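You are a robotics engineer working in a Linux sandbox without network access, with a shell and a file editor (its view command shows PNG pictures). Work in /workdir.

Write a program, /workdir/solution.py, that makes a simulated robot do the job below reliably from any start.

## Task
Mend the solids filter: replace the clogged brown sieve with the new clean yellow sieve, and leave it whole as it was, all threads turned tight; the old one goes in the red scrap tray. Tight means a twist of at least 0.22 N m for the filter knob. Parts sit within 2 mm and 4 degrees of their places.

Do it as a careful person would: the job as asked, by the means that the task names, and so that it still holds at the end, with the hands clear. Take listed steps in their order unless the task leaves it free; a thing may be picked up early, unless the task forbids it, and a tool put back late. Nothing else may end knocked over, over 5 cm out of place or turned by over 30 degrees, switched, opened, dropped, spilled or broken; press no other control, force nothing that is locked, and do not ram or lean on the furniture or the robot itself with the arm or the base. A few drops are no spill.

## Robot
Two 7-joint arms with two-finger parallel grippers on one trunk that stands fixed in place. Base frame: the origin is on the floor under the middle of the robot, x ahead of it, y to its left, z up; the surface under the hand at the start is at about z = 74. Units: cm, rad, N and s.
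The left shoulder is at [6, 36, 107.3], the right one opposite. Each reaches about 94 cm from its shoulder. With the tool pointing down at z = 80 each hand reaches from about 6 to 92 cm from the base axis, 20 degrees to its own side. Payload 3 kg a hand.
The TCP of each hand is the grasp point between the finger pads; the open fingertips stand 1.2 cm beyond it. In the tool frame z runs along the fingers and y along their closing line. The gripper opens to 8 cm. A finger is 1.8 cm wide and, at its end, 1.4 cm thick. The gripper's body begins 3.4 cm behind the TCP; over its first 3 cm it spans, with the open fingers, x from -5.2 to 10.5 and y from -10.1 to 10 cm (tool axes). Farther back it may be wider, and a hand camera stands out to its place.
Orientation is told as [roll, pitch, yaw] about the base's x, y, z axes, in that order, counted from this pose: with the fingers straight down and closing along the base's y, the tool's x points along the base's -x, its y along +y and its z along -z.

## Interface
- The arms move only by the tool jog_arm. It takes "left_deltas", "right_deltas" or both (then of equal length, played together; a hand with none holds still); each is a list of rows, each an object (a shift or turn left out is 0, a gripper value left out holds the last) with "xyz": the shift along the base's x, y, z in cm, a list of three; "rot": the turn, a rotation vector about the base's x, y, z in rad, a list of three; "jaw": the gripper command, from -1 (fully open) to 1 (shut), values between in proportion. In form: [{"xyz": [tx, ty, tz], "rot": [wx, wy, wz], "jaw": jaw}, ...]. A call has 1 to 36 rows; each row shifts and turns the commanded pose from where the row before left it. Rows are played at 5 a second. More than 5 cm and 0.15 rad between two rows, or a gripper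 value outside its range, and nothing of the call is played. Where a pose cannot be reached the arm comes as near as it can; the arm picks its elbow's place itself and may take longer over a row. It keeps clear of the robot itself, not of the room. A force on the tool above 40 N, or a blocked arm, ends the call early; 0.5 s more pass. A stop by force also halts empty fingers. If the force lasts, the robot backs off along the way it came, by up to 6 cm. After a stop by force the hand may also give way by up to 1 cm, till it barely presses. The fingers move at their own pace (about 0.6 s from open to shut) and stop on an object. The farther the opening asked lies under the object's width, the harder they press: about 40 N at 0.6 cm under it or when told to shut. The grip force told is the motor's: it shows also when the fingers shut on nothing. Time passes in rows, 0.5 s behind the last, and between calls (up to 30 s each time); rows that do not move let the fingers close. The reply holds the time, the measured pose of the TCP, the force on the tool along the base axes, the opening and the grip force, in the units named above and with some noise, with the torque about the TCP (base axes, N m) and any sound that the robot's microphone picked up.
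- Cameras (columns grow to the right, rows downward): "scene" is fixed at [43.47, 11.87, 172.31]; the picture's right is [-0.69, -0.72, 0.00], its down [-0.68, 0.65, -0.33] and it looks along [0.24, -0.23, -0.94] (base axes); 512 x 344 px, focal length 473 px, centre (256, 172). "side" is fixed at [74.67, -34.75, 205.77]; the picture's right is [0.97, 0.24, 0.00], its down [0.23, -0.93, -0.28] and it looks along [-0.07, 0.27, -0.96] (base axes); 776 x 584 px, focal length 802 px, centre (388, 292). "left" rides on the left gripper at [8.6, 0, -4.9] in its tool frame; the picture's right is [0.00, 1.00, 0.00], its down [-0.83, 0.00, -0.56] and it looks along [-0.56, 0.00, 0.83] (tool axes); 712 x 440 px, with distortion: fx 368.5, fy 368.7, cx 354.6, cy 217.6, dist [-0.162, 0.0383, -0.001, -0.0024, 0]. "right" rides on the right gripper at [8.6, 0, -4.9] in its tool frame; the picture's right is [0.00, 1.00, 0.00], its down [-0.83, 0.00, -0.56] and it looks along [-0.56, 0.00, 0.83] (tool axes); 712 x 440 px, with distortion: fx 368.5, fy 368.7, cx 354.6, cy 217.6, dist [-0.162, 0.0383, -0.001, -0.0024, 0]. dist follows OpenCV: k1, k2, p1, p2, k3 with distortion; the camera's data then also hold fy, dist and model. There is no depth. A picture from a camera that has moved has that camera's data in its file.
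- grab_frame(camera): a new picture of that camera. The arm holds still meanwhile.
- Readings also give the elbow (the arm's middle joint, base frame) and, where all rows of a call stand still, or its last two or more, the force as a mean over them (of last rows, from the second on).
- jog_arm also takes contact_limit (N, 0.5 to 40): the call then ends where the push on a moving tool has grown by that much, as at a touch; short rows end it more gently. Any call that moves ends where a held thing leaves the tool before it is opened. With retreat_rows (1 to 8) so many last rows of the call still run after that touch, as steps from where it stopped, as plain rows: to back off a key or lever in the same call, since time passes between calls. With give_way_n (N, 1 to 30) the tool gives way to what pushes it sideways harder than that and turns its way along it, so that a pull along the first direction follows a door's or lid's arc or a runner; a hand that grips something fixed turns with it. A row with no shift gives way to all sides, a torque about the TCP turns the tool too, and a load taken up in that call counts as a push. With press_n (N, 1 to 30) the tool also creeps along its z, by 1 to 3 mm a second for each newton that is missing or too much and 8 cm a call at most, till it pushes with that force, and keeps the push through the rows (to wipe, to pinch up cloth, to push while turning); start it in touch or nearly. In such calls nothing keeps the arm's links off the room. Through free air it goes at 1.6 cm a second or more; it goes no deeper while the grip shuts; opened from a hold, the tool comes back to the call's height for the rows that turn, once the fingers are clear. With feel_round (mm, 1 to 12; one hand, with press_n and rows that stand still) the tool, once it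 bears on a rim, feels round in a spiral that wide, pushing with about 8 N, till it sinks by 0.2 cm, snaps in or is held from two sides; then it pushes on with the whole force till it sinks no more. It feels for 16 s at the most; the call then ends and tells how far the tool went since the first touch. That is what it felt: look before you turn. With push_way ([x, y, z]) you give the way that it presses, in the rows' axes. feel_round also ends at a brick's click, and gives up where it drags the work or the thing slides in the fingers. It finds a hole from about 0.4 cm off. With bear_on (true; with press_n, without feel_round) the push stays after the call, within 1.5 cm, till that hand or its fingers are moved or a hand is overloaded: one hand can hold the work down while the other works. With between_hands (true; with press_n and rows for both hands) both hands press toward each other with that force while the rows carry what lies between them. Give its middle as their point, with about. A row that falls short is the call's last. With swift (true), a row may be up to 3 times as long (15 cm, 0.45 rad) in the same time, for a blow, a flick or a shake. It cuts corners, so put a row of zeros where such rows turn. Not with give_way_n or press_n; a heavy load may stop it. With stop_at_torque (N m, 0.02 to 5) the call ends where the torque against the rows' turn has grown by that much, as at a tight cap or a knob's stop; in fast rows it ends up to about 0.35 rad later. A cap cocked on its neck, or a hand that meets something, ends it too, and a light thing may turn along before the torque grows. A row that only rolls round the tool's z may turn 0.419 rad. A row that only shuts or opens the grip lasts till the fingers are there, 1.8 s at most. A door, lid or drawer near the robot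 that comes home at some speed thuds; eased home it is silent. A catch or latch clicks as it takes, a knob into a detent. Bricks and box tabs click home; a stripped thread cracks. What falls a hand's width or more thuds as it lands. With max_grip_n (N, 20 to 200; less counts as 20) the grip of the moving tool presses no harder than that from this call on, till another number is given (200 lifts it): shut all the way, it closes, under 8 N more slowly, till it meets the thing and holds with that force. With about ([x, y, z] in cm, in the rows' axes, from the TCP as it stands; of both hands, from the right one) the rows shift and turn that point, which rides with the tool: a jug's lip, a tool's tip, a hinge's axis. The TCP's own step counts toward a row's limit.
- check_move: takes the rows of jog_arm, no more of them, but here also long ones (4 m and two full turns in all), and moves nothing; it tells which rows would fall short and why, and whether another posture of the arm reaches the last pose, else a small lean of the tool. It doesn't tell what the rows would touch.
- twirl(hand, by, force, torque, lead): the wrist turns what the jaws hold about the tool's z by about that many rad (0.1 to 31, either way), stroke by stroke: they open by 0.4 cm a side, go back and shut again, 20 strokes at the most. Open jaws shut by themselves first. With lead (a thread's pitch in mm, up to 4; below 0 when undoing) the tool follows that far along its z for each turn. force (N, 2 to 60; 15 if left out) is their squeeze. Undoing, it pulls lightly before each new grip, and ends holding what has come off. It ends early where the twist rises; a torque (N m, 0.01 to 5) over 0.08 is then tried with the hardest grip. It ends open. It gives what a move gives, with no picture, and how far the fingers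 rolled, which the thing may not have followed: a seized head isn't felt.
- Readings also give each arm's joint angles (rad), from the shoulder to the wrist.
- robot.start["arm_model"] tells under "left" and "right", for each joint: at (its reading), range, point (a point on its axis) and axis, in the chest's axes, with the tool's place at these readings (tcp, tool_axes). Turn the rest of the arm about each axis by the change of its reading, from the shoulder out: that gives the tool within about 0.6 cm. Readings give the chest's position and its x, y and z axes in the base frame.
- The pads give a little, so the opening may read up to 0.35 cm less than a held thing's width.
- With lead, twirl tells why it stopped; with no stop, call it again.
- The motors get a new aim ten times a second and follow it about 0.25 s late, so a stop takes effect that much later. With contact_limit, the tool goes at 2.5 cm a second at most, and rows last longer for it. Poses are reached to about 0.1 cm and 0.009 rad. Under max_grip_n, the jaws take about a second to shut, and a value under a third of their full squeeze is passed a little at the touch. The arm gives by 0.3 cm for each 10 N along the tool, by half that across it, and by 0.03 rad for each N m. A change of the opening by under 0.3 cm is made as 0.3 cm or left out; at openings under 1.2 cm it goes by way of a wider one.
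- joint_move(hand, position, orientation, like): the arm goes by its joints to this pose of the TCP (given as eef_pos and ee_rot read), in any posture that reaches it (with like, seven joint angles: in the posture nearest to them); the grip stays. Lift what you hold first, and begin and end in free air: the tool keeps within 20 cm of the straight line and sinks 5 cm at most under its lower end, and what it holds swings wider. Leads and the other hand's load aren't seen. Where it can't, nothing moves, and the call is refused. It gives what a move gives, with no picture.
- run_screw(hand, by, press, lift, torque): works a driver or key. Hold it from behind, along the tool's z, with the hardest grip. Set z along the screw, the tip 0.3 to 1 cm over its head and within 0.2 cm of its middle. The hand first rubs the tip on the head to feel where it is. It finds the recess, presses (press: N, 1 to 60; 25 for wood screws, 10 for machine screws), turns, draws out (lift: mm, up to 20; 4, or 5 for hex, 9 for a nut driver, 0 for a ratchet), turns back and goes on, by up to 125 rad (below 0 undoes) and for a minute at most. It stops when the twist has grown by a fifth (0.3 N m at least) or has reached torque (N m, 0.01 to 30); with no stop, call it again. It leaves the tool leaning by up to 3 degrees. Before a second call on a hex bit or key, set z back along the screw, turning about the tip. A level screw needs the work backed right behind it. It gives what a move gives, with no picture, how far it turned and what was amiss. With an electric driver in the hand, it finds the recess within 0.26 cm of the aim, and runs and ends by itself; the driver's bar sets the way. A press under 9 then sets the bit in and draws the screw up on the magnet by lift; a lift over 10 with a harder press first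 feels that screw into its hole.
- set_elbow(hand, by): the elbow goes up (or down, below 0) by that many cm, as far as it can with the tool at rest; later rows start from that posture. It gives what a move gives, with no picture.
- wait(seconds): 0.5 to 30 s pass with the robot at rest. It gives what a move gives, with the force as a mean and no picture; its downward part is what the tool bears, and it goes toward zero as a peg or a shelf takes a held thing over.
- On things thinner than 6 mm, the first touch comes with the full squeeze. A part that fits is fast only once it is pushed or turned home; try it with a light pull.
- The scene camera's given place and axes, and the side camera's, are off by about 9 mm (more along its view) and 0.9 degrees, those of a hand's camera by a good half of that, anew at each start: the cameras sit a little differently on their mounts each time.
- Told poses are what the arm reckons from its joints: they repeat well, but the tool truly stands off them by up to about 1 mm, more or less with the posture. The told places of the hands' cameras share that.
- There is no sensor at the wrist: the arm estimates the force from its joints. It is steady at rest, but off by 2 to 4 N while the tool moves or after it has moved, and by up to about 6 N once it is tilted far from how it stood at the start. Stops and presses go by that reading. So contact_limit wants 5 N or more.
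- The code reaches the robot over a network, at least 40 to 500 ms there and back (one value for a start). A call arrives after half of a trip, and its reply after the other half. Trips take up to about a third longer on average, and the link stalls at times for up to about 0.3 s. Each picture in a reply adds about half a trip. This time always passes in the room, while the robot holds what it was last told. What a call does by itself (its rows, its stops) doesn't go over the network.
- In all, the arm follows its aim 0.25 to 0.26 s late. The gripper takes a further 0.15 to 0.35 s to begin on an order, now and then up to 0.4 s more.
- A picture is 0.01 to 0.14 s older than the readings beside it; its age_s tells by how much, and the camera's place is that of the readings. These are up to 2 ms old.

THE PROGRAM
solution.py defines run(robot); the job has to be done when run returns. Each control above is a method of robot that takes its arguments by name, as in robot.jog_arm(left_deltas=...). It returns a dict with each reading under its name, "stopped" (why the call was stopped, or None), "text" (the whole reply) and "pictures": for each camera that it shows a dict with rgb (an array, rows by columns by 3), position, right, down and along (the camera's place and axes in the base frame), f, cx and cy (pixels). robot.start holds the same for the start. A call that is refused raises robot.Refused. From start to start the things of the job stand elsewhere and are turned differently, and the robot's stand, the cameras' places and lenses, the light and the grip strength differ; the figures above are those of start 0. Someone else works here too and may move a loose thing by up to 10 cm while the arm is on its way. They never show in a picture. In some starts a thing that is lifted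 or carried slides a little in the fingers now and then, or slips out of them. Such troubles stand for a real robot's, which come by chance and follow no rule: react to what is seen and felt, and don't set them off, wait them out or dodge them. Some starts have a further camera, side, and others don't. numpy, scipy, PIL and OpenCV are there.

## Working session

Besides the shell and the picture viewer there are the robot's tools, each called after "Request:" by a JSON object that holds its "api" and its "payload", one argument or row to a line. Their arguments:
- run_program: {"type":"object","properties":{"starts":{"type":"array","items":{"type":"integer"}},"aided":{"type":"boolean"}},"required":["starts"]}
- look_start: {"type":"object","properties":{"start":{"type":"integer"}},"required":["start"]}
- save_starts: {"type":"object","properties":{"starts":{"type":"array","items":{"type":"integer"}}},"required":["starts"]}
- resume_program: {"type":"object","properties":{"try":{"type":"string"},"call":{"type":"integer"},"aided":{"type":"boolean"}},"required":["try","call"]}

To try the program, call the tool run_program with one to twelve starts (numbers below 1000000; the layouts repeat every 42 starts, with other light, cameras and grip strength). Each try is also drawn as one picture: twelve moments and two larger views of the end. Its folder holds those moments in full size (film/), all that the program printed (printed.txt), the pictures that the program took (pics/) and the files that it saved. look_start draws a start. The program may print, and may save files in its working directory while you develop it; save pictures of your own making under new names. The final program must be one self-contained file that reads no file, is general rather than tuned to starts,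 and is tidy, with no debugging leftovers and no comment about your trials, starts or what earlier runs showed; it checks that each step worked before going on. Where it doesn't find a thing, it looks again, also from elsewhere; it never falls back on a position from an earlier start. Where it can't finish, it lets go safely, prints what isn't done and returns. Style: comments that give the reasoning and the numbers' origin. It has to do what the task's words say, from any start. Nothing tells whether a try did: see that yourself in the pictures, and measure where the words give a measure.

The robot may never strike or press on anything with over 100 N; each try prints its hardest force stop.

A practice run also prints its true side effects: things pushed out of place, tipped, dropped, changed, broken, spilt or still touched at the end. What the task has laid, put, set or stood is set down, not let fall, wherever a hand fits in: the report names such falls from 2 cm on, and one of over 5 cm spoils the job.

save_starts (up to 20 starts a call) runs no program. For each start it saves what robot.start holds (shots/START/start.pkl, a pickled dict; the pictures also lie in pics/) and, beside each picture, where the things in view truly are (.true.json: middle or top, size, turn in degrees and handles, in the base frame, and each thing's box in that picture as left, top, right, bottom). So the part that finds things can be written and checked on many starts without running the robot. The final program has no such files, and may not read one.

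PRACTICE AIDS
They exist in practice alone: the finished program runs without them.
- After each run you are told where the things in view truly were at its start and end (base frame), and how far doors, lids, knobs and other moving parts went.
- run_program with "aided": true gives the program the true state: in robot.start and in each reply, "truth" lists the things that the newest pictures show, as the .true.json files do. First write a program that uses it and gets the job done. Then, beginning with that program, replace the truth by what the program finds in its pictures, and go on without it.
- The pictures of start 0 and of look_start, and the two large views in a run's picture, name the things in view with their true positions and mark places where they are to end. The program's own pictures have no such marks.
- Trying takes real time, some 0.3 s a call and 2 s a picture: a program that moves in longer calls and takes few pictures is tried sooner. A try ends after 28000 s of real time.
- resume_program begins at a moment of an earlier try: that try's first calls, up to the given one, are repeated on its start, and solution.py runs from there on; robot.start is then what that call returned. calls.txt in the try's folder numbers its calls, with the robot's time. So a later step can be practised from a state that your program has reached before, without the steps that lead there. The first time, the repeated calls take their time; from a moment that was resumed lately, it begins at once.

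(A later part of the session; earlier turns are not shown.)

```bash
cd /workdir && cat src/b_hand.py
```

```text
# --------------------------------------------------------------------- hands

FINGERS_DOWN = np.diag([-1.0, 1.0, -1.0])
OPEN = 8.0
SQUEEZE = 30       # ample for these light parts, and for the knob's twist
ROW_SHIFT = 4.5    # just under the limits of a row: 5 cm, 0.15 rad, 0.419 rad in a pure roll
ROW_TURN = 0.145
ROW_ROLL = 0.41
AT_EASE = 0.55     # with this margin in its posture, the arm follows a straight way calmly


class Load(namedtuple('Load', 'part width grasp askew')):
    """A held part. grasp: its pose in tool axes; askew: it is not held in the usual way."""

    @property
    def lean(self):
        """The hand's lean when the part is upright."""
        axis = self.grasp.R[:, 2]
        return math.atan2(axis[0], -axis[2])


def attitude(heading, lean=0.0):
    """Tool axes for fingers that lean from straight down; leaning lifts the camera's side."""
    return turn(heading * UP) @ turn((0, lean, 0)) @ FINGERS_DOWN


def heading_of(R):
    return math.atan2(-R[0, 1], R[1, 1])


def swing_between(a, b):
    """The shortest turn vector that takes direction a to direction b."""
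    axis = np.cross(a, b)
    return axis * math.atan2(np.linalg.norm(axis), a @ b) / (np.linalg.norm(axis) + 1e-12)


def roll_between(a, b):
    """The roll about z that is left from axes a to axes b after that swing."""
    return Pose((0, 0, 0), (turn(swing_between(a[:, 2], b[:, 2])) @ a).T @ b).yaw


def camera_axes(picture):
    return turn(turn_vector(np.stack([picture[k] for k in ('right', 'down', 'along')], 1)))


def raised(pose, by):
    return Pose(pose.p + by * UP, pose.R)


def backed(tool, by):
    return Pose(tool.p - by * tool.R[:, 2], tool.R)


def hand_hull(opening):
    """Points about 1 cm apart through the fingers, palm, cable box and camera."""
    boxes = [((-0.9, 0.9), (opening / 2, opening / 2 + 1.4), (-1.0, 1.2)),
             ((-1.0, 1.0), (opening / 2, opening / 2 + 2.8), (-3.4, -1.0)),
             ((-2.0, 2.0), (0, 10.2), (-6.4, -3.4)),
             ((-3.5, 3.5), (0, 10.2), (-12.0, -6.4)),
             ((-5.2, 10.5), (0, 3.0), (-9.0, -3.4))]
    half = np.concatenate([
        np.stack(np.meshgrid(*(np.linspace(a, b, math.ceil(b - a) + 1) for a, b in box)), -1)
        .reshape(-1, 3) for box in boxes])
    return np.concatenate([half @ mirror for mirror in BOTH_FINGERS])


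class Linkage:
    """An arm's seven joints, to foresee its posture."""

    def __init__(self, model, chest):
        self.at, self.axes, self.range = (np.array(model[key]) for key in ('at', 'axis', 'range'))
        self.points = np.add(model['point'], chest)
        self.tool = Pose(np.add(model['tcp'], chest), turn(turn_vector(np.transpose(model['tool_axes']))))
        self.wrist_sense = np.sign(self.axes[6] @ self.tool.R[:, 2])

    def posture(self, goal):
        """The joint angles for a tool pose with the elbow up (third joint at 0), or None."""
        angles, middle = self.at.copy(), self.range[6].mean()
        angles[6] += self.wrist_sense * roll_between(self.tool.R, goal.R)
        for _ in range(40):  # damped Newton steps; 30 cm weigh as much as 1 rad
            link, lines = Pose((0, 0, 0)), []
            for point, axis, R in zip(self.points, self.axes,
                                      turn(self.axes * (angles - self.at)[:, None])):
                lines.append((link(point), link.R @ axis))
                link = link @ Pose(point - R @ point, R)
            tool, (points, axes) = link @ self.tool, np.transpose(lines, (1, 0, 2))
            miss = np.r_[(goal.p - tool.p) / 30, turn_vector(goal.R @ tool.R.T), -angles[2]]
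            if np.linalg.norm(miss) < 0.003:
                return np.r_[angles[:6], middle + wrap(angles[6] - middle)]
            slope = np.c_[np.cross(axes, tool.p - points) / 30, axes, np.arange(7) == 2]
            step = np.linalg.solve(slope @ slope.T + 1e-3 * np.eye(7), slope @ miss)
            angles += step / max(1, np.abs(step).max() / 0.4)
        return None

    def ease(self, goal):
        """How far, in rad, the posture for a tool pose stays from trouble.

        With the hand in line with the forearm (sixth joint at 0), the wrist flips
        and throws the elbow out towards the side wall. The elbow is straight at 0.47.
        A joint's end is no trouble till it is reached, so it counts 0.3 rad less.
        """
        angles = self.posture(goal)
        if angles is None:
            return -1.0
        ends = np.minimum(angles - self.range[:, 0], self.range[:, 1] - angles).min()
        return min(angles[5], angles[3] - 0.47, ends + 0.3 if ends > 0 else ends)


class Hand:
    """One arm with its gripper and camera."""

    def __init__(self, robot, name):
        self.robot, self.name, self.reading = robot, name, robot.start
        self.arm = Linkage(robot.start['arm_model'][name], robot.start['chest position'])
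        self.shoulder = self.arm.points[0]
        self.side = np.sign(self.shoulder[1])
        self.rest = Pose(self.shoulder * (1, 0.85, 1) + (25, 0, 3), attitude(0))
        self.load = None
        self.calibrated = False
        self.knocks = 0  # how often the arm itself has met something

        # The camera sits up to 1.5 cm off its told seat; the pads show how.
        picture = robot.start['pictures'][name]
        self.mount = self.pose.inverse() @ Pose(picture['position'], camera_axes(picture))
        self.told_axes = self.mount.R
        self.view = View(picture, self.pose, self.opening, self.mount)
        self.mount = self.view.mount = mount_by_pads(self.view)

    @property
    def pose(self):
        R = Rotation.from_euler('xyz', self.reading[self.name + '_ee_rot']).as_matrix()
        return Pose(self.reading[self.name + '_eef_pos'], R @ FINGERS_DOWN)

    @property
    def opening(self):
        return self.reading[self.name + '_grip_width']

    @property
    def borne(self):
        """The downward force on the tool."""
        return -self.reading[self.name + '_ft_force'][2]

    @property
    def roll_room(self):
        """The least and the greatest roll about the tool's z that the wrist has left."""
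        angle = self.reading[self.name + '_joint angles'][6]
        return np.sort((self.arm.range[6] - angle) * self.arm.wrist_sense)

    def facing(self, place):
        """The heading at which a lean brings the wrist towards the shoulder."""
        return math.atan2(self.shoulder[1] - place[1], self.shoulder[0] - place[0])

    def note(self, reading):
        """Keep a reply; returns why its call was stopped, if it was."""
        self.reading = reading
        self.knocks += 'leant on' in reading['text']
        if self.load and (self.opening < self.load.width - 0.6 or 'left the tool' in reading['text']):
            name, self.load = self.load.part.name, None
            raise Setback(f'the {name} has slipped out of the fingers')
        return reading['stopped']

    def jog(self, rows, **options):
        for first in range(0, len(rows), 36):
            deltas = {self.name + '_deltas': rows[first:first + 36]}
            stopped = self.note(self.robot.jog_arm(**deltas, **options))
            if stopped:
                return stopped
        return None

    def rows_to(self, goal, step=ROW_SHIFT):
        """A straight way to the goal, rolling the way round that the wrist allows."""
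        start = self.pose
        swing, roll = swing_between(start.R[:, 2], goal.R[:, 2]), roll_between(start.R, goal.R)
        if abs(roll) > 0.5:
            middle = self.roll_room.mean()
            roll = middle + wrap(roll - middle)
        shift = goal.p - start.p
        count = max(1, math.ceil(np.linalg.norm(shift) / step),
                    math.ceil((np.linalg.norm(swing) + abs(roll)) / ROW_TURN))
        axes = [turn(swing * t) @ start.R @ turn(roll * t * UP) for t in np.linspace(0, 1, count + 1)]
        return [{'xyz': (shift / count).tolist(), 'rot': turn_vector(b @ a.T).tolist()}
                for a, b in zip(axes, axes[1:])]

    def reaches(self, goal, rise=0.0):
        """Whether the arm gets to the goal by way of a point so far above it."""
        rows = self.rows_to(raised(goal, rise), 15)[:35] + [{'xyz': [0, 0, -rise]}]
        return 'fall short' not in self.robot.check_move(**{self.name + '_deltas': rows})['text']

    def go(self, goal, step=ROW_SHIFT, opening=None):
        """A move through free air, which has to arrive."""
        for _ in range(2):
            rows = self.rows_to(goal, step)
            if opening is not None:
                rows[0]['jaw'] = 1 - 2 * opening / OPEN
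            self.arrive(self.jog(rows))
            if self.is_at(goal):
                return
        raise Setback(f'the {self.name} hand does not reach {goal.p.round(1)}')

    def swing_to(self, goal):
        """Go by the joints, ending with the elbow up; returns whether there was a way.

        On straight ways the elbow wanders, and the passage's walls are only 23 cm
        from the shoulders. The tool may sink by 5 cm on the way.
        """
        angles = self.arm.posture(goal)
        if angles is None:
            return False
        orientation = Rotation.from_matrix(goal.R @ FINGERS_DOWN).as_euler('xyz')
        try:
            reply = self.robot.joint_move(hand=self.name, position=goal.p.tolist(),
                                          orientation=orientation.tolist(), like=angles.tolist())
        except self.robot.Refused:
            return False
        self.arrive(self.note(reply))
        return True

    def arrive(self, stopped):
        if stopped:
            raise Setback(f'the {self.name} hand was stopped on its way: {stopped}')

    def is_at(self, goal):
        miss = self.pose.inverse() @ goal
        return np.linalg.norm(miss.p) < 0.6 and np.linalg.norm(turn_vector(miss.R)) < 0.05

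    def line_up(self, goal, within=0.06):
        """Get onto the goal more closely than the arm's usual 0.1 cm.

        The arm ignores the smallest steps, so each correction rides on a short hop.
        """
        self.go(goal, 2.0)
        for _ in range(4):
            shift, twist = goal.p - self.pose.p, turn_vector(goal.R @ self.pose.R.T)
            if np.linalg.norm(shift[:2]) < within and np.linalg.norm(twist) < 0.01:
                return
            self.jog([{'xyz': (0.8 * shift + 0.3 * UP).tolist(), 'rot': (0.8 * twist).tolist()},
                      {'xyz': [0, 0, -0.3]}])

    def feel(self, shift, step, force):
        """A straight move that ends at a touch; returns whether it touched.

        The arm stops 0.25 s late and gives 0.03 cm per N, so each 0.1 cm of a
        step adds about 4 N to the touch.
        """
        count = max(1, math.ceil(np.linalg.norm(shift) / step))
        return bool(self.jog([{'xyz': (shift / count).tolist()}] * count, contact_limit=force))

    def feel_to(self, z, step, force):
        return self.feel((z - self.pose.p[2]) * UP, step, force)

    def press(self, force, **options):
        """Push straight down for a moment."""
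        self.jog([{}] * 5, press_n=force, push_way=[0, 0, -1], **options)

    def roll(self, angle):
        """Turn about the tool's z; positive is clockwise, seen from above."""
        count = max(1, math.ceil(abs(angle) / ROW_ROLL))
        self.jog([{'rot': (self.pose.R[:, 2] * angle / count).tolist()}] * count)

    def shut(self):
        self.jog([{'jaw': 1}], max_grip_n=SQUEEZE)

    def open(self, opening):
        self.load = None
        self.jog([{'jaw': 1 - 2 * min(opening, OPEN) / OPEN}])

    def look(self):
        """A picture once the arm has settled."""
        self.note(self.robot.wait(seconds=0.5))
        picture = self.robot.grab_frame(camera=self.name)['pictures'][self.name]
        # The camera's axes are told more finely than the tool's.
        tool = Pose(self.pose.p, camera_axes(picture) @ self.told_axes.T)
        self.view = View(picture, tool, self.opening, self.mount)
        return self.view
```

```bash
cd /workdir && sed -n 1,420p src/c_job.py
```

```text
# ----------------------------------------------------------------- the parts

# seat:  height of the part's foot above the filter's foot when it is in place
# grip:  the TCP's height above the part's foot; width: the opening on it
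# lean:  of the hand. A sieve lies so deep that the rod would meet an upright
#        palm; leaning lets the rod pass beside it, with the TCP 0.2 cm off the axis.
# mouth: height of the bore's lower end above the foot
# bulk:  (radius, height) of the cylinders that enclose the part
# holds: ways to take it when it has fallen or lies cramped
Part = namedtuple('Part', 'name shape fallen seat grip width lean mouth bulk holds')
Hold = namedtuple('Hold', 'at width lean')  # the TCP and the lean in the part's axes


def holds(at, width, leans):
    return [Hold(at, width, lean) for lean in leans]


# Leaning dips a fingertip's corner by 0.3 cm, so those holds sit farther out.
# From below (a lean near pi), the lid is pinched by its wall. Sieve and baffle are as
# wide as the open fingers, so they are taken by a chord, where the rim slants by 0.4 rad.
LEANS, BELOW = (0.4, -0.4, 0.75, -0.75), math.pi
KNOB_HOLDS = (holds((0, 0, 1.3), 3.8, [0]) + holds((0, 0, 1.6), 3.8, LEANS)
              + holds((0, 0, 1.1), 3.8, [1.15, 1.57]) + holds((0, 0, 0.3), 3.8, [BELOW])
              + holds((0, 0, 0), 3.8, [BELOW - 0.4, BELOW + 0.4]))
LID_HOLDS = (holds((0, 0, 3.2), 2.95, [0]) + holds((0, 0, 3.45), 2.95, LEANS)
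             + holds((0, 4.45, 0.15), 1.45, [BELOW])
             + holds((0, 4.45, -0.1), 1.45, [BELOW - 0.4, BELOW + 0.4]))
BAFFLE_HOLDS = (holds((0, 0, 2.0), 2.3, (0, *LEANS)) + holds((2.7, 0, -0.3), 7.3, [BELOW])
                + holds((2.9, 0, -0.3), 7.2, [BELOW - 0.5, BELOW + 0.5]))
SIEVE_HOLDS = (holds((0, 0, 4.4), 2.15, (0, *LEANS, 1.0)) + holds((2.5, 0, 0.4), 7.25, [BELOW])
               + holds((3.0, 0, 0.4), 7.2, [BELOW - 0.6, BELOW + 0.6]))

KNOB = Part('knob', KNOB_SHAPE, FALLEN_KNOB, seat=11.2, grip=1.3, width=3.8, lean=0, mouth=0,
            bulk=((2.0, 1.6),), holds=KNOB_HOLDS)
LID = Part('lid', LID_SHAPE, FALLEN_LID, seat=7.9, grip=3.2, width=2.95, lean=0, mouth=1.0,
           bulk=((5.2, 1.9), (1.5, 3.3)), holds=LID_HOLDS)
BAFFLE = Part('baffle', BAFFLE_SHAPE, FALLEN_BAFFLE, seat=7.2, grip=2.2, width=2.3, lean=0, mouth=0,
              bulk=((4.1, 0.3), (1.2, 1.8)), holds=BAFFLE_HOLDS)
OLD_SIEVE = Part('brown sieve', OLD_SIEVE_SHAPE, FALLEN_OLD_SIEVE, seat=2.4, grip=5.15, width=2.15,
                 lean=0.58, mouth=0, bulk=((4.0, 2.7), (1.1, 4.8)), holds=SIEVE_HOLDS)
NEW_SIEVE = OLD_SIEVE._replace(name='yellow sieve', shape=NEW_SIEVE_SHAPE, fallen=FALLEN_NEW_SIEVE)
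CLOGGED = [OLD_SIEVE, BAFFLE, LID, KNOB]  # the stack on the rod, from below
MENDED = [NEW_SIEVE, BAFFLE, LID, KNOB]

TABLE_Z = 74.0     # as the task tells it; the pictures then give it exactly
BOARD = 1.0        # thickness of the board that the filter and the tray stand on
BOARD_FRONT = 13.0  # how far it comes out before the rod
TRAY_FLOOR = 0.4
RIM = 8.4          # of the bowl, above its foot
CARRY = 19.3       # TCP height above the board at which a held sieve clears the knob by 1.3 cm
PITCH = 0.125      # of the M8 thread
THREAD_END = 12.0  # height of the knob's foot where it leaves the thread, six turns up
TIGHT = 0.4        # N m: well over the 0.22 asked for, and the filter still stays in its brackets
SURE = 0.55        # right fits have a support of 0.7 or more, wrong ones up to 0.4
TRIES = 4
SETBACKS = 20      # the most that are made good before giving up; a dead end counts 7


def on_rod(part):
    """The part's shape as it shows in the bowl, behind the wall and the rod."""
    if part is LID:  # its far rim vanishes against the light board
        shape = Shape(part.name, LID_EDGES, part.shape.solids)
    else:  # in the bowl's shade, either sieve shows by brightness rather than by hue
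        shape = copy.copy(OLD_SIEVE_SHAPE if part is NEW_SIEVE else part.shape)
    shape.solids = list(shape.solids) + [(a, b, low - part.seat, high - part.seat)
                                         for a, b, low, high in BOWL_SOLIDS]
    return shape


def looks_right(view, shape, pose):
    """The two sieves have the same edges, so their colour has to tell them apart.

    Against the picture's grey, the hub and rim have about 0.47 as much blue as
    green on the yellow one, and about 0.7 on the brown one.
    """
    if shape not in (NEW_SIEVE_SHAPE, OLD_SIEVE_SHAPE):
        return True
    points = np.concatenate([ring(0.75, 4.8, LIGHT)[0], ring(3.83, 2.62, LIGHT)[0]])
    colours = pick_pixels(view.rgb, view.project(pose(points))) / np.median(view.rgb, (0, 1))
    yellow = np.percentile(colours[:, 2] / (colours[:, 1] + 1e-3), 35) < 0.56
    return yellow == (shape is NEW_SIEVE_SHAPE)


def grip_on(part, pose, R):
    """The tool's usual place on an upright part, for the tool axes R."""
    aside = -0.2 * R[:, 2] * (1, 1, 0) / math.sin(NEW_SIEVE.lean)
    return Pose(pose.p + part.grip * UP + aside, R)


def tools_for(hold, pose):
    """The tool's poses for a hold, every 15 degrees round the part's axis."""
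    return [pose @ upright((0, 0, 0), k * math.pi / 12) @ Pose(hold.at, attitude(0, hold.lean))
            for k in range(24)]


# ------------------------------------------------------------------- the job

class Job:
    def __init__(self, robot):
        self.robot = robot
        self.hands = Hand(robot, 'left'), Hand(robot, 'right')
        self.hand = None  # the one at work; the other keeps out of its way
        self.filter = Pose((0, 0, TABLE_Z + BOARD))
        self.stack = list(CLOGGED)
        self.places = {}  # by name, where each loose thing was last seen
        self.part = None  # the one being worked on
        self.astray = False  # whether that part has to be found again
        self.tried = []  # the hands and tool axes with which fallen parts were gone for
        self.baffle_yaw = None
        self.opened = self.scrapped = self.tight = False

    @property
    def board(self):
        return self.filter.p[2]

    @property
    def levels(self):
        """The heights that a loose part can stand at: table, board and tray."""
        return self.board - BOARD, self.board, self.board + TRAY_FLOOR

    @property
    def able_hands(self):
        return [hand for hand in self.hands if hand.calibrated]

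    @property
    def filter_shape(self):
        if KNOB in self.stack:
            return CLOSED_BOWL if self.opened else WHOLE_FILTER
        return LIDDED_BOWL if LID in self.stack else OPEN_BOWL

    def on_axis(self, height):
        return self.filter.p + height * UP

    # ---- getting about

    def use_hand_for(self, place):
        """Put the hand to work that has the shorter stretch to both the place and the filter."""
        self.use(min(self.able_hands,
                     key=lambda h: max(apart(h.shoulder, place), apart(h.shoulder, self.filter.p))))

    def other(self, hand):
        return next(h for h in self.hands if h is not hand)

    def use(self, hand):
        if hand is not self.hand:
            self.hand = self.other(hand)
            self.retire()
            self.hand = hand

    def travel(self, goal, opening=None):
        """Up, across and down again, above everything on the table."""
        hand, here = self.hand, self.hand.pose
        safe = self.board + CARRY
        if hand.load:
            edges = hand.load.grasp(hand.load.part.fallen.at)
            safe = self.board + ROD_TOP + 1.5 - min((edges @ R[2]).min() for R in (here.R, goal.R))
        if apart(here.p, goal.p) > 2.5 or np.linalg.norm(turn_vector(goal.R @ here.R.T)) > 0.3:
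            if here.p[2] < safe - 0.5:
                hand.arrive(hand.jog(hand.rows_to(raised(here, safe - here.p[2]))))
            above = raised(goal, max(safe - goal.p[2], 0))
            if hand.load or not hand.swing_to(above):
                hand.go(above, opening=opening)
        hand.go(goal, opening=opening)

    def retire(self):
        """Back near its shoulder, where it is out of the other arm's way."""
        self.travel(self.hand.rest)

    def attitudes(self, place, lean):
        """Ways to hold the hand over a place, the best first.

        Leaning straight towards the shoulder would bring the hand in line with
        the forearm, so the lean is turned aside, by choice away from the wall.
        """
        hand = self.hand
        steps = sorted(range(-11, 13), key=abs)
        if not lean:
            return [attitude(0.26 * k) for k in steps[:13]]
        usual = hand.facing(place) + 1.04 * hand.side
        choices = [attitude(usual + 0.26 * k * hand.side, lean) for k in steps]
        heights = self.board + 5, self.board + CARRY + 3
        return sorted(choices, key=lambda R: -min(
            AT_EASE, *(hand.arm.ease(Pose((*place[:2], z), R)) for z in heights)))

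    def roomy_attitude(self, place, part, tool_for, opening):
        """The best attitude whose pose, tool_for(R), is in reach and touches nothing, or None."""
        room = [(min(self.room_at(tool_for(R), opening, part), 1.0), R)
                for R in self.attitudes(place, part.lean)]
        for gap, R in sorted(room, key=lambda choice: -choice[0]):
            if gap > 0 and self.hand.reaches(tool_for(R), self.board + CARRY - tool_for(R).p[2]):
                return R
        return None

    def look_at(self, target, distance, lean=0.0):
        """A picture with the target so far beyond the fingers, or None if out of reach."""
        hand = self.hand
        # From afar, the tool's axis runs up to the picture's edge; 24 degrees is its middle.
        aside = 0 if hand.load else 0.45 * max(distance - 14, 0)
        for lean in [hand.load.part.lean] if hand.load else (lean, NEW_SIEVE.lean, 0.9):
            R = self.attitudes(target, lean)[0]
            goal = Pose(target + R @ (aside, 0, -distance), R)
            if self.room_at(goal, OPEN) > 1 and hand.arm.ease(goal) > 0.3 and hand.reaches(goal):
                self.travel(goal, None if hand.load else OPEN)
                return self.see_past_load() if hand.load else hand.look()
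        return None

    def room_at(self, tool, opening, taking=None):
        """The least gap between the hand and the things on the table."""
        points = tool(hand_hull(opening))
        x, y, z = (points - self.filter.p).T
        # Upright posts (x, y, radius, top): bowl, rod, nozzles, brackets, loose parts.
        posts = [(0, 0, 5.3, 9.9 if LID in self.stack else 8.7),
                 (0, 0, 2.0 if len(self.stack) > 1 else 0.6, 12.8), (0, 6.5, 1.6, 7.6), (0, -6.5, 1.6, 7.6)]
        posts += [(a, b, 1.1, 1.5) for a in (-5.7, 5.7) for b in (-5.7, 5.7)]
        for part in CLOGGED + [NEW_SIEVE]:
            if part is not taking and part.name in self.places:
                a, b, foot = self.places[part.name].p - self.filter.p
                posts += [(a, b, radius, foot + height) for radius, height in part.bulk]
        gaps = [np.maximum(np.hypot(x - a, y - b) - radius, z - top).min() for a, b, radius, top in posts]
        if TRAY.name in self.places:  # its wall
            u, v, height = self.places[TRAY.name].inverse()(points).T
            gaps.append(np.maximum(np.abs(np.maximum(abs(u) - 6.3, abs(v) - 7.3)) - 0.3, height - 3).min())
        # Fingertips may come close to the table, the board and the filter's foot plate.
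        floor = np.select([np.maximum(abs(x), abs(y)) < 6, x > -BOARD_FRONT], [0.7, 0], -BOARD)
        return min(gaps) if (z >= floor - 0.1).all() else (z - floor).min()

    # ---- finding things

    def find_in(self, view, shape, centre, radius):
        """The pose of a loose thing near the centre, or None."""
        levels = self.levels
        if view and shape is TRAY:
            view, levels = view.only_red(), [self.board]
        for z in levels[:2] if view else []:
            found = search(view, shape, np.array([*centre[:2], z]), radius, 0.4)
            # Two facing walls, which leave the tray's place open, give up to 0.6.
            if found.support > (0.65 if shape is TRAY else SURE) and looks_right(view, shape, found.pose):
                z = min(levels, key=lambda level: abs(level - found.pose.p[2]))
                start = Pose((*found.pose.p[:2], z), found.pose.R)
                return fit([view], shape, start, (1, 1, 0.02, 0, 0, 0.2 * bool(shape.period))).pose
        return None

    def survey(self):
        """Find the filter, the tray and the new sieve, as far as they show from the start."""
        middle = np.array([68.0, 0.0, self.board])  # of where both hands can work
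        views = [hand.view for hand in self.hands]
        sweep = [(hand, middle + (x, hand.shoulder[1] / 5, RIM + 24))
                 for x in (-16, -4, -28) for hand in self.hands]
        while True:
            found = max((search(view, WHOLE_FILTER, middle, 28, 1.0) for view in views),
                        key=lambda f: f.support)
            if found.support > SURE:
                break
            if not sweep:
                raise Setback('the filter was not found')
            hand, station = sweep.pop(0)
            self.use(hand)
            self.travel(Pose(station, attitude(0)))
            views = [hand.look()]
        self.filter = found.pose
        for hand in sorted(self.hands, key=lambda h: -apart(h.shoulder, self.filter.p)):
            self.use(hand)
            self.calibrate()
        if not self.able_hands:
            raise Setback('neither hand gets a good look at the filter')
        for shape in (NEW_SIEVE_SHAPE, TRAY):
            for view in views:
                pose = self.find_in(view, shape, self.filter.p, 38)
                if pose:
                    self.places[shape.name] = pose
                    break
            else:
                self.locate(shape)

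    def calibrate(self):
        """Fit the camera's seat and the filter's place together, from several sides."""
        hand, target, lean = self.hand, self.on_axis(RIM + 1), NEW_SIEVE.lean
        best = heading_of(self.attitudes(target, lean)[0])
        stations = [(0, 0, 10), (-1.6 * hand.side, 0, 12), (hand.facing(target) + 0.3 * hand.side, 0, 10),
                    (best + 0.4 * hand.side, lean, 13), (best, lean, 20), (best, lean, 10)]
        views = []
        for heading, tilt, distance in stations:
            R = attitude(heading, tilt)
            goal = Pose(target - distance * R[:, 2], R)
            if hand.arm.ease(goal) > 0.3 and hand.reaches(goal):
                self.travel(goal, OPEN)
                views.append(hand.look())
        if len(views) < 2:
            return
        found = search(views[-1], WHOLE_FILTER, self.filter.p, 4, 0.5)
        found = fit(views, WHOLE_FILTER, found.pose, (1, 1, 1, 0, 0, 0.2),
                    (12, 9, 6, 4, 3, 2, 2), (0.3, 0.3, 0.3, 0.02, 0.02, 0.02))
        if found.support > SURE:
            self.filter, hand.mount, hand.calibrated = found.pose, views[0].mount, True

    def sight_filter(self, lean):
        """Measure the rod's place anew; returns the picture."""
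        # A held part hides the bowl from closer than 14 cm.
        nearest = 14 if self.hand.load else 10
        for distance, radius in ((nearest, 0.8), (17, 4), (23, 12)):
            view = self.look_at(self.on_axis(RIM), distance, lean)
            found = view and search(view, self.filter_shape, self.filter.p, radius, 0.02)
            if found and found.support > SURE:
                self.filter = Pose((*found.pose.p[:2], self.board), found.pose.R)
                return view
        raise Setback('the filter is no longer made out')

    def seated(self, view, part):
        """The part's pose if the picture shows it on the rod, or None."""
        # The knob may be anywhere from the lid up to the rod's tip.
        heights = np.arange(part.seat, ROD_TOP if part is KNOB else part.seat + 0.1, 0.4)
        found = max((search(view, on_rod(part), self.on_axis(z), 0.3, 0.3) for z in heights),
                    key=lambda f: f.support)
        right = found.support > SURE and apart(found.pose.p, self.filter.p) < 0.35
        return found.pose if right else None

    def looks_for(self, name, near, lean):
        """Pictures, each with its target and how far round that it shows the table.

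        They begin where the thing was last seen, and then go all over the table.
        """
        last = self.places.get(name)
        around = [self.filter.p + (x, y, 0) for y in (20, 0, -20, 38, -38) for x in (-4, -19, 11, -33)]
        around = sorted(around, key=lambda target: apart(target, last.p)) if last else around
        looks = [(last.p, near), (last.p, 28)] if last else []
        for target, distance in looks + [(target, 28) for target in around]:
            if not self.hand.load:
                self.use_hand_for(target)
            view = self.look_at(target, distance, lean)
            if view:
                yield view, target, 0.8 * distance
        raise DeadEnd(f'the {name} was not found')

    def locate(self, shape, lean=0.0):
        """Where a loose thing stands upright."""
        for view, target, radius in self.looks_for(shape.name, 21 if shape is TRAY else 16, lean):
            pose = self.find_in(view, shape, target, radius)
            if pose:
                self.places[shape.name] = pose
                return pose

    def locate_fallen(self, part):
        """Where and how a part lies that may have come down any way."""
        radius, height = part.bulk[0][0], part.bulk[-1][1]
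        step = 0.3 if part is KNOB else 0.4
        ruled_out = [pose.p for name, pose in self.places.items() if name not in (part.name, TRAY.name)]
        # This lean brings the camera over the target, so that the filter hides little.
        for view, target, _ in self.looks_for(part.name, 19, NEW_SIEVE.lean):
            # Its middle may be low over the table, propped up on something, or on the filter.
            layers = [grid(np.array([*target[:2], self.board + z]), 13, step)
                      for z in (height / 2, height / 2 + 0.8 * radius)]
            if apart(target, self.filter.p) < 16:
                layers.insert(1, grid(self.on_axis(RIM + 2.5), 6, step))
            for middles in layers:
                for place in ruled_out:
                    middles = middles[np.linalg.norm((middles - place)[:, :2], axis=1) > 1.5]
                glimpse = search_fallen([view], part.fallen, middles, step)
                if glimpse.support > 0.38:
                    pose = self.inspect(part, glimpse.pose(height / 2 * UP), step)
                    if pose:
                        self.places[part.name] = pose
                        return pose

    def inspect(self, part, middle, step):
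        """The part's pose from three sides, or None if it is not near that middle.

        A single picture leaves its height open by 2.5 cm, and which side is up.
        """
        views = [self.look_at(middle + (0, y, 0), 14, lean)
                 for y, lean in ((0, NEW_SIEVE.lean), (6, 0), (-6, 0))]
        views = [view for view in views if view]
        if len(views) < 2:
            return None
        middles = np.concatenate([grid(middle + z * UP, 1.6, step) for z in np.arange(-2.7, 2.8, step)])
        found = search_fallen(views, part.fallen, middles, step)
        return found.pose if found.support > 0.45 and looks_right(views[0], part.shape, found.pose) else None

    def see_past_load(self):
        """A picture in which the held part is measured, and then left out."""
        hand, load = self.hand, self.hand.load
        view, shape = hand.look(), load.part.fallen if load.askew else load.part.shape
        expected = view.tool @ load.grasp
        places = np.concatenate([grid(expected.p + z * UP, 1.0, 0.1) for z in np.arange(-1.3, 0.5, 0.15)])
        scores = scan(view, shape, places, [expected.R], 0.1, 0 * UP if load.askew else None)
        slid = Pose(places[np.argmax(scores)], expected.R)
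        yaw = 0.3 * bool(shape.period)
        found = max((fit([view], shape, start, (0.3, 0.3, 0.3, 0, 0, yaw), (9, 6, 4, 3, 2, 2))
                     for start in (expected, slid)), key=lambda f: f.support)
        # This close view gives a tilt only to 0.03 rad, so a new one needs clear evidence.
        tipped = fit([view], shape, slid, (0.5, 0.5, 0.5, 0.2, 0.2, 0.2 if load.askew else yaw),
                     (16, 12, 9, 6, 4, 3, 2, 2))
        change = np.linalg.norm(tipped.pose.R[:, 2] - expected.R[:, 2])
        if tipped.support > found.support + 0.1 and change > 0.05:
            found = tipped
        if found.support > 0.35:
            hand.load = load._replace(grasp=view.tool.inverse() @ found.pose)
        view.blocks.append((view.tool @ hand.load.grasp)(shape.at * 1.03))
        return view

    # ---- taking and setting down

    def close_on(self, part, pose, tool, hold=None):
        """Slide the open fingers round the part, and shut them.

        The usual grip comes from above, another hold along the fingers.
        """
        hand = self.hand
        start = backed(tool, 3.0) if hold else raised(tool, hand.pose.p[2] - tool.p[2])
        way = (tool.p - start.p) / np.linalg.norm(tool.p - start.p)
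        hand.line_up(start, 0.07)
        hand.feel(way * (way @ (tool.p - hand.pose.p)), 0.3, 7)
        if way @ (tool.p - hand.pose.p) > (0.5 if hold else 0.25):
            raise Setback(f'the fingers do not get round the {part.name}')
        hand.shut()
        if abs(hand.opening - (hold or part).width) > (0.55 if hold else 0.35):
            raise Setback(f'the {part.name} is not between the fingers')
        hand.load = Load(part, hand.opening, hand.pose.inverse() @ pose, bool(hold))
        self.places.pop(part.name, None)
```

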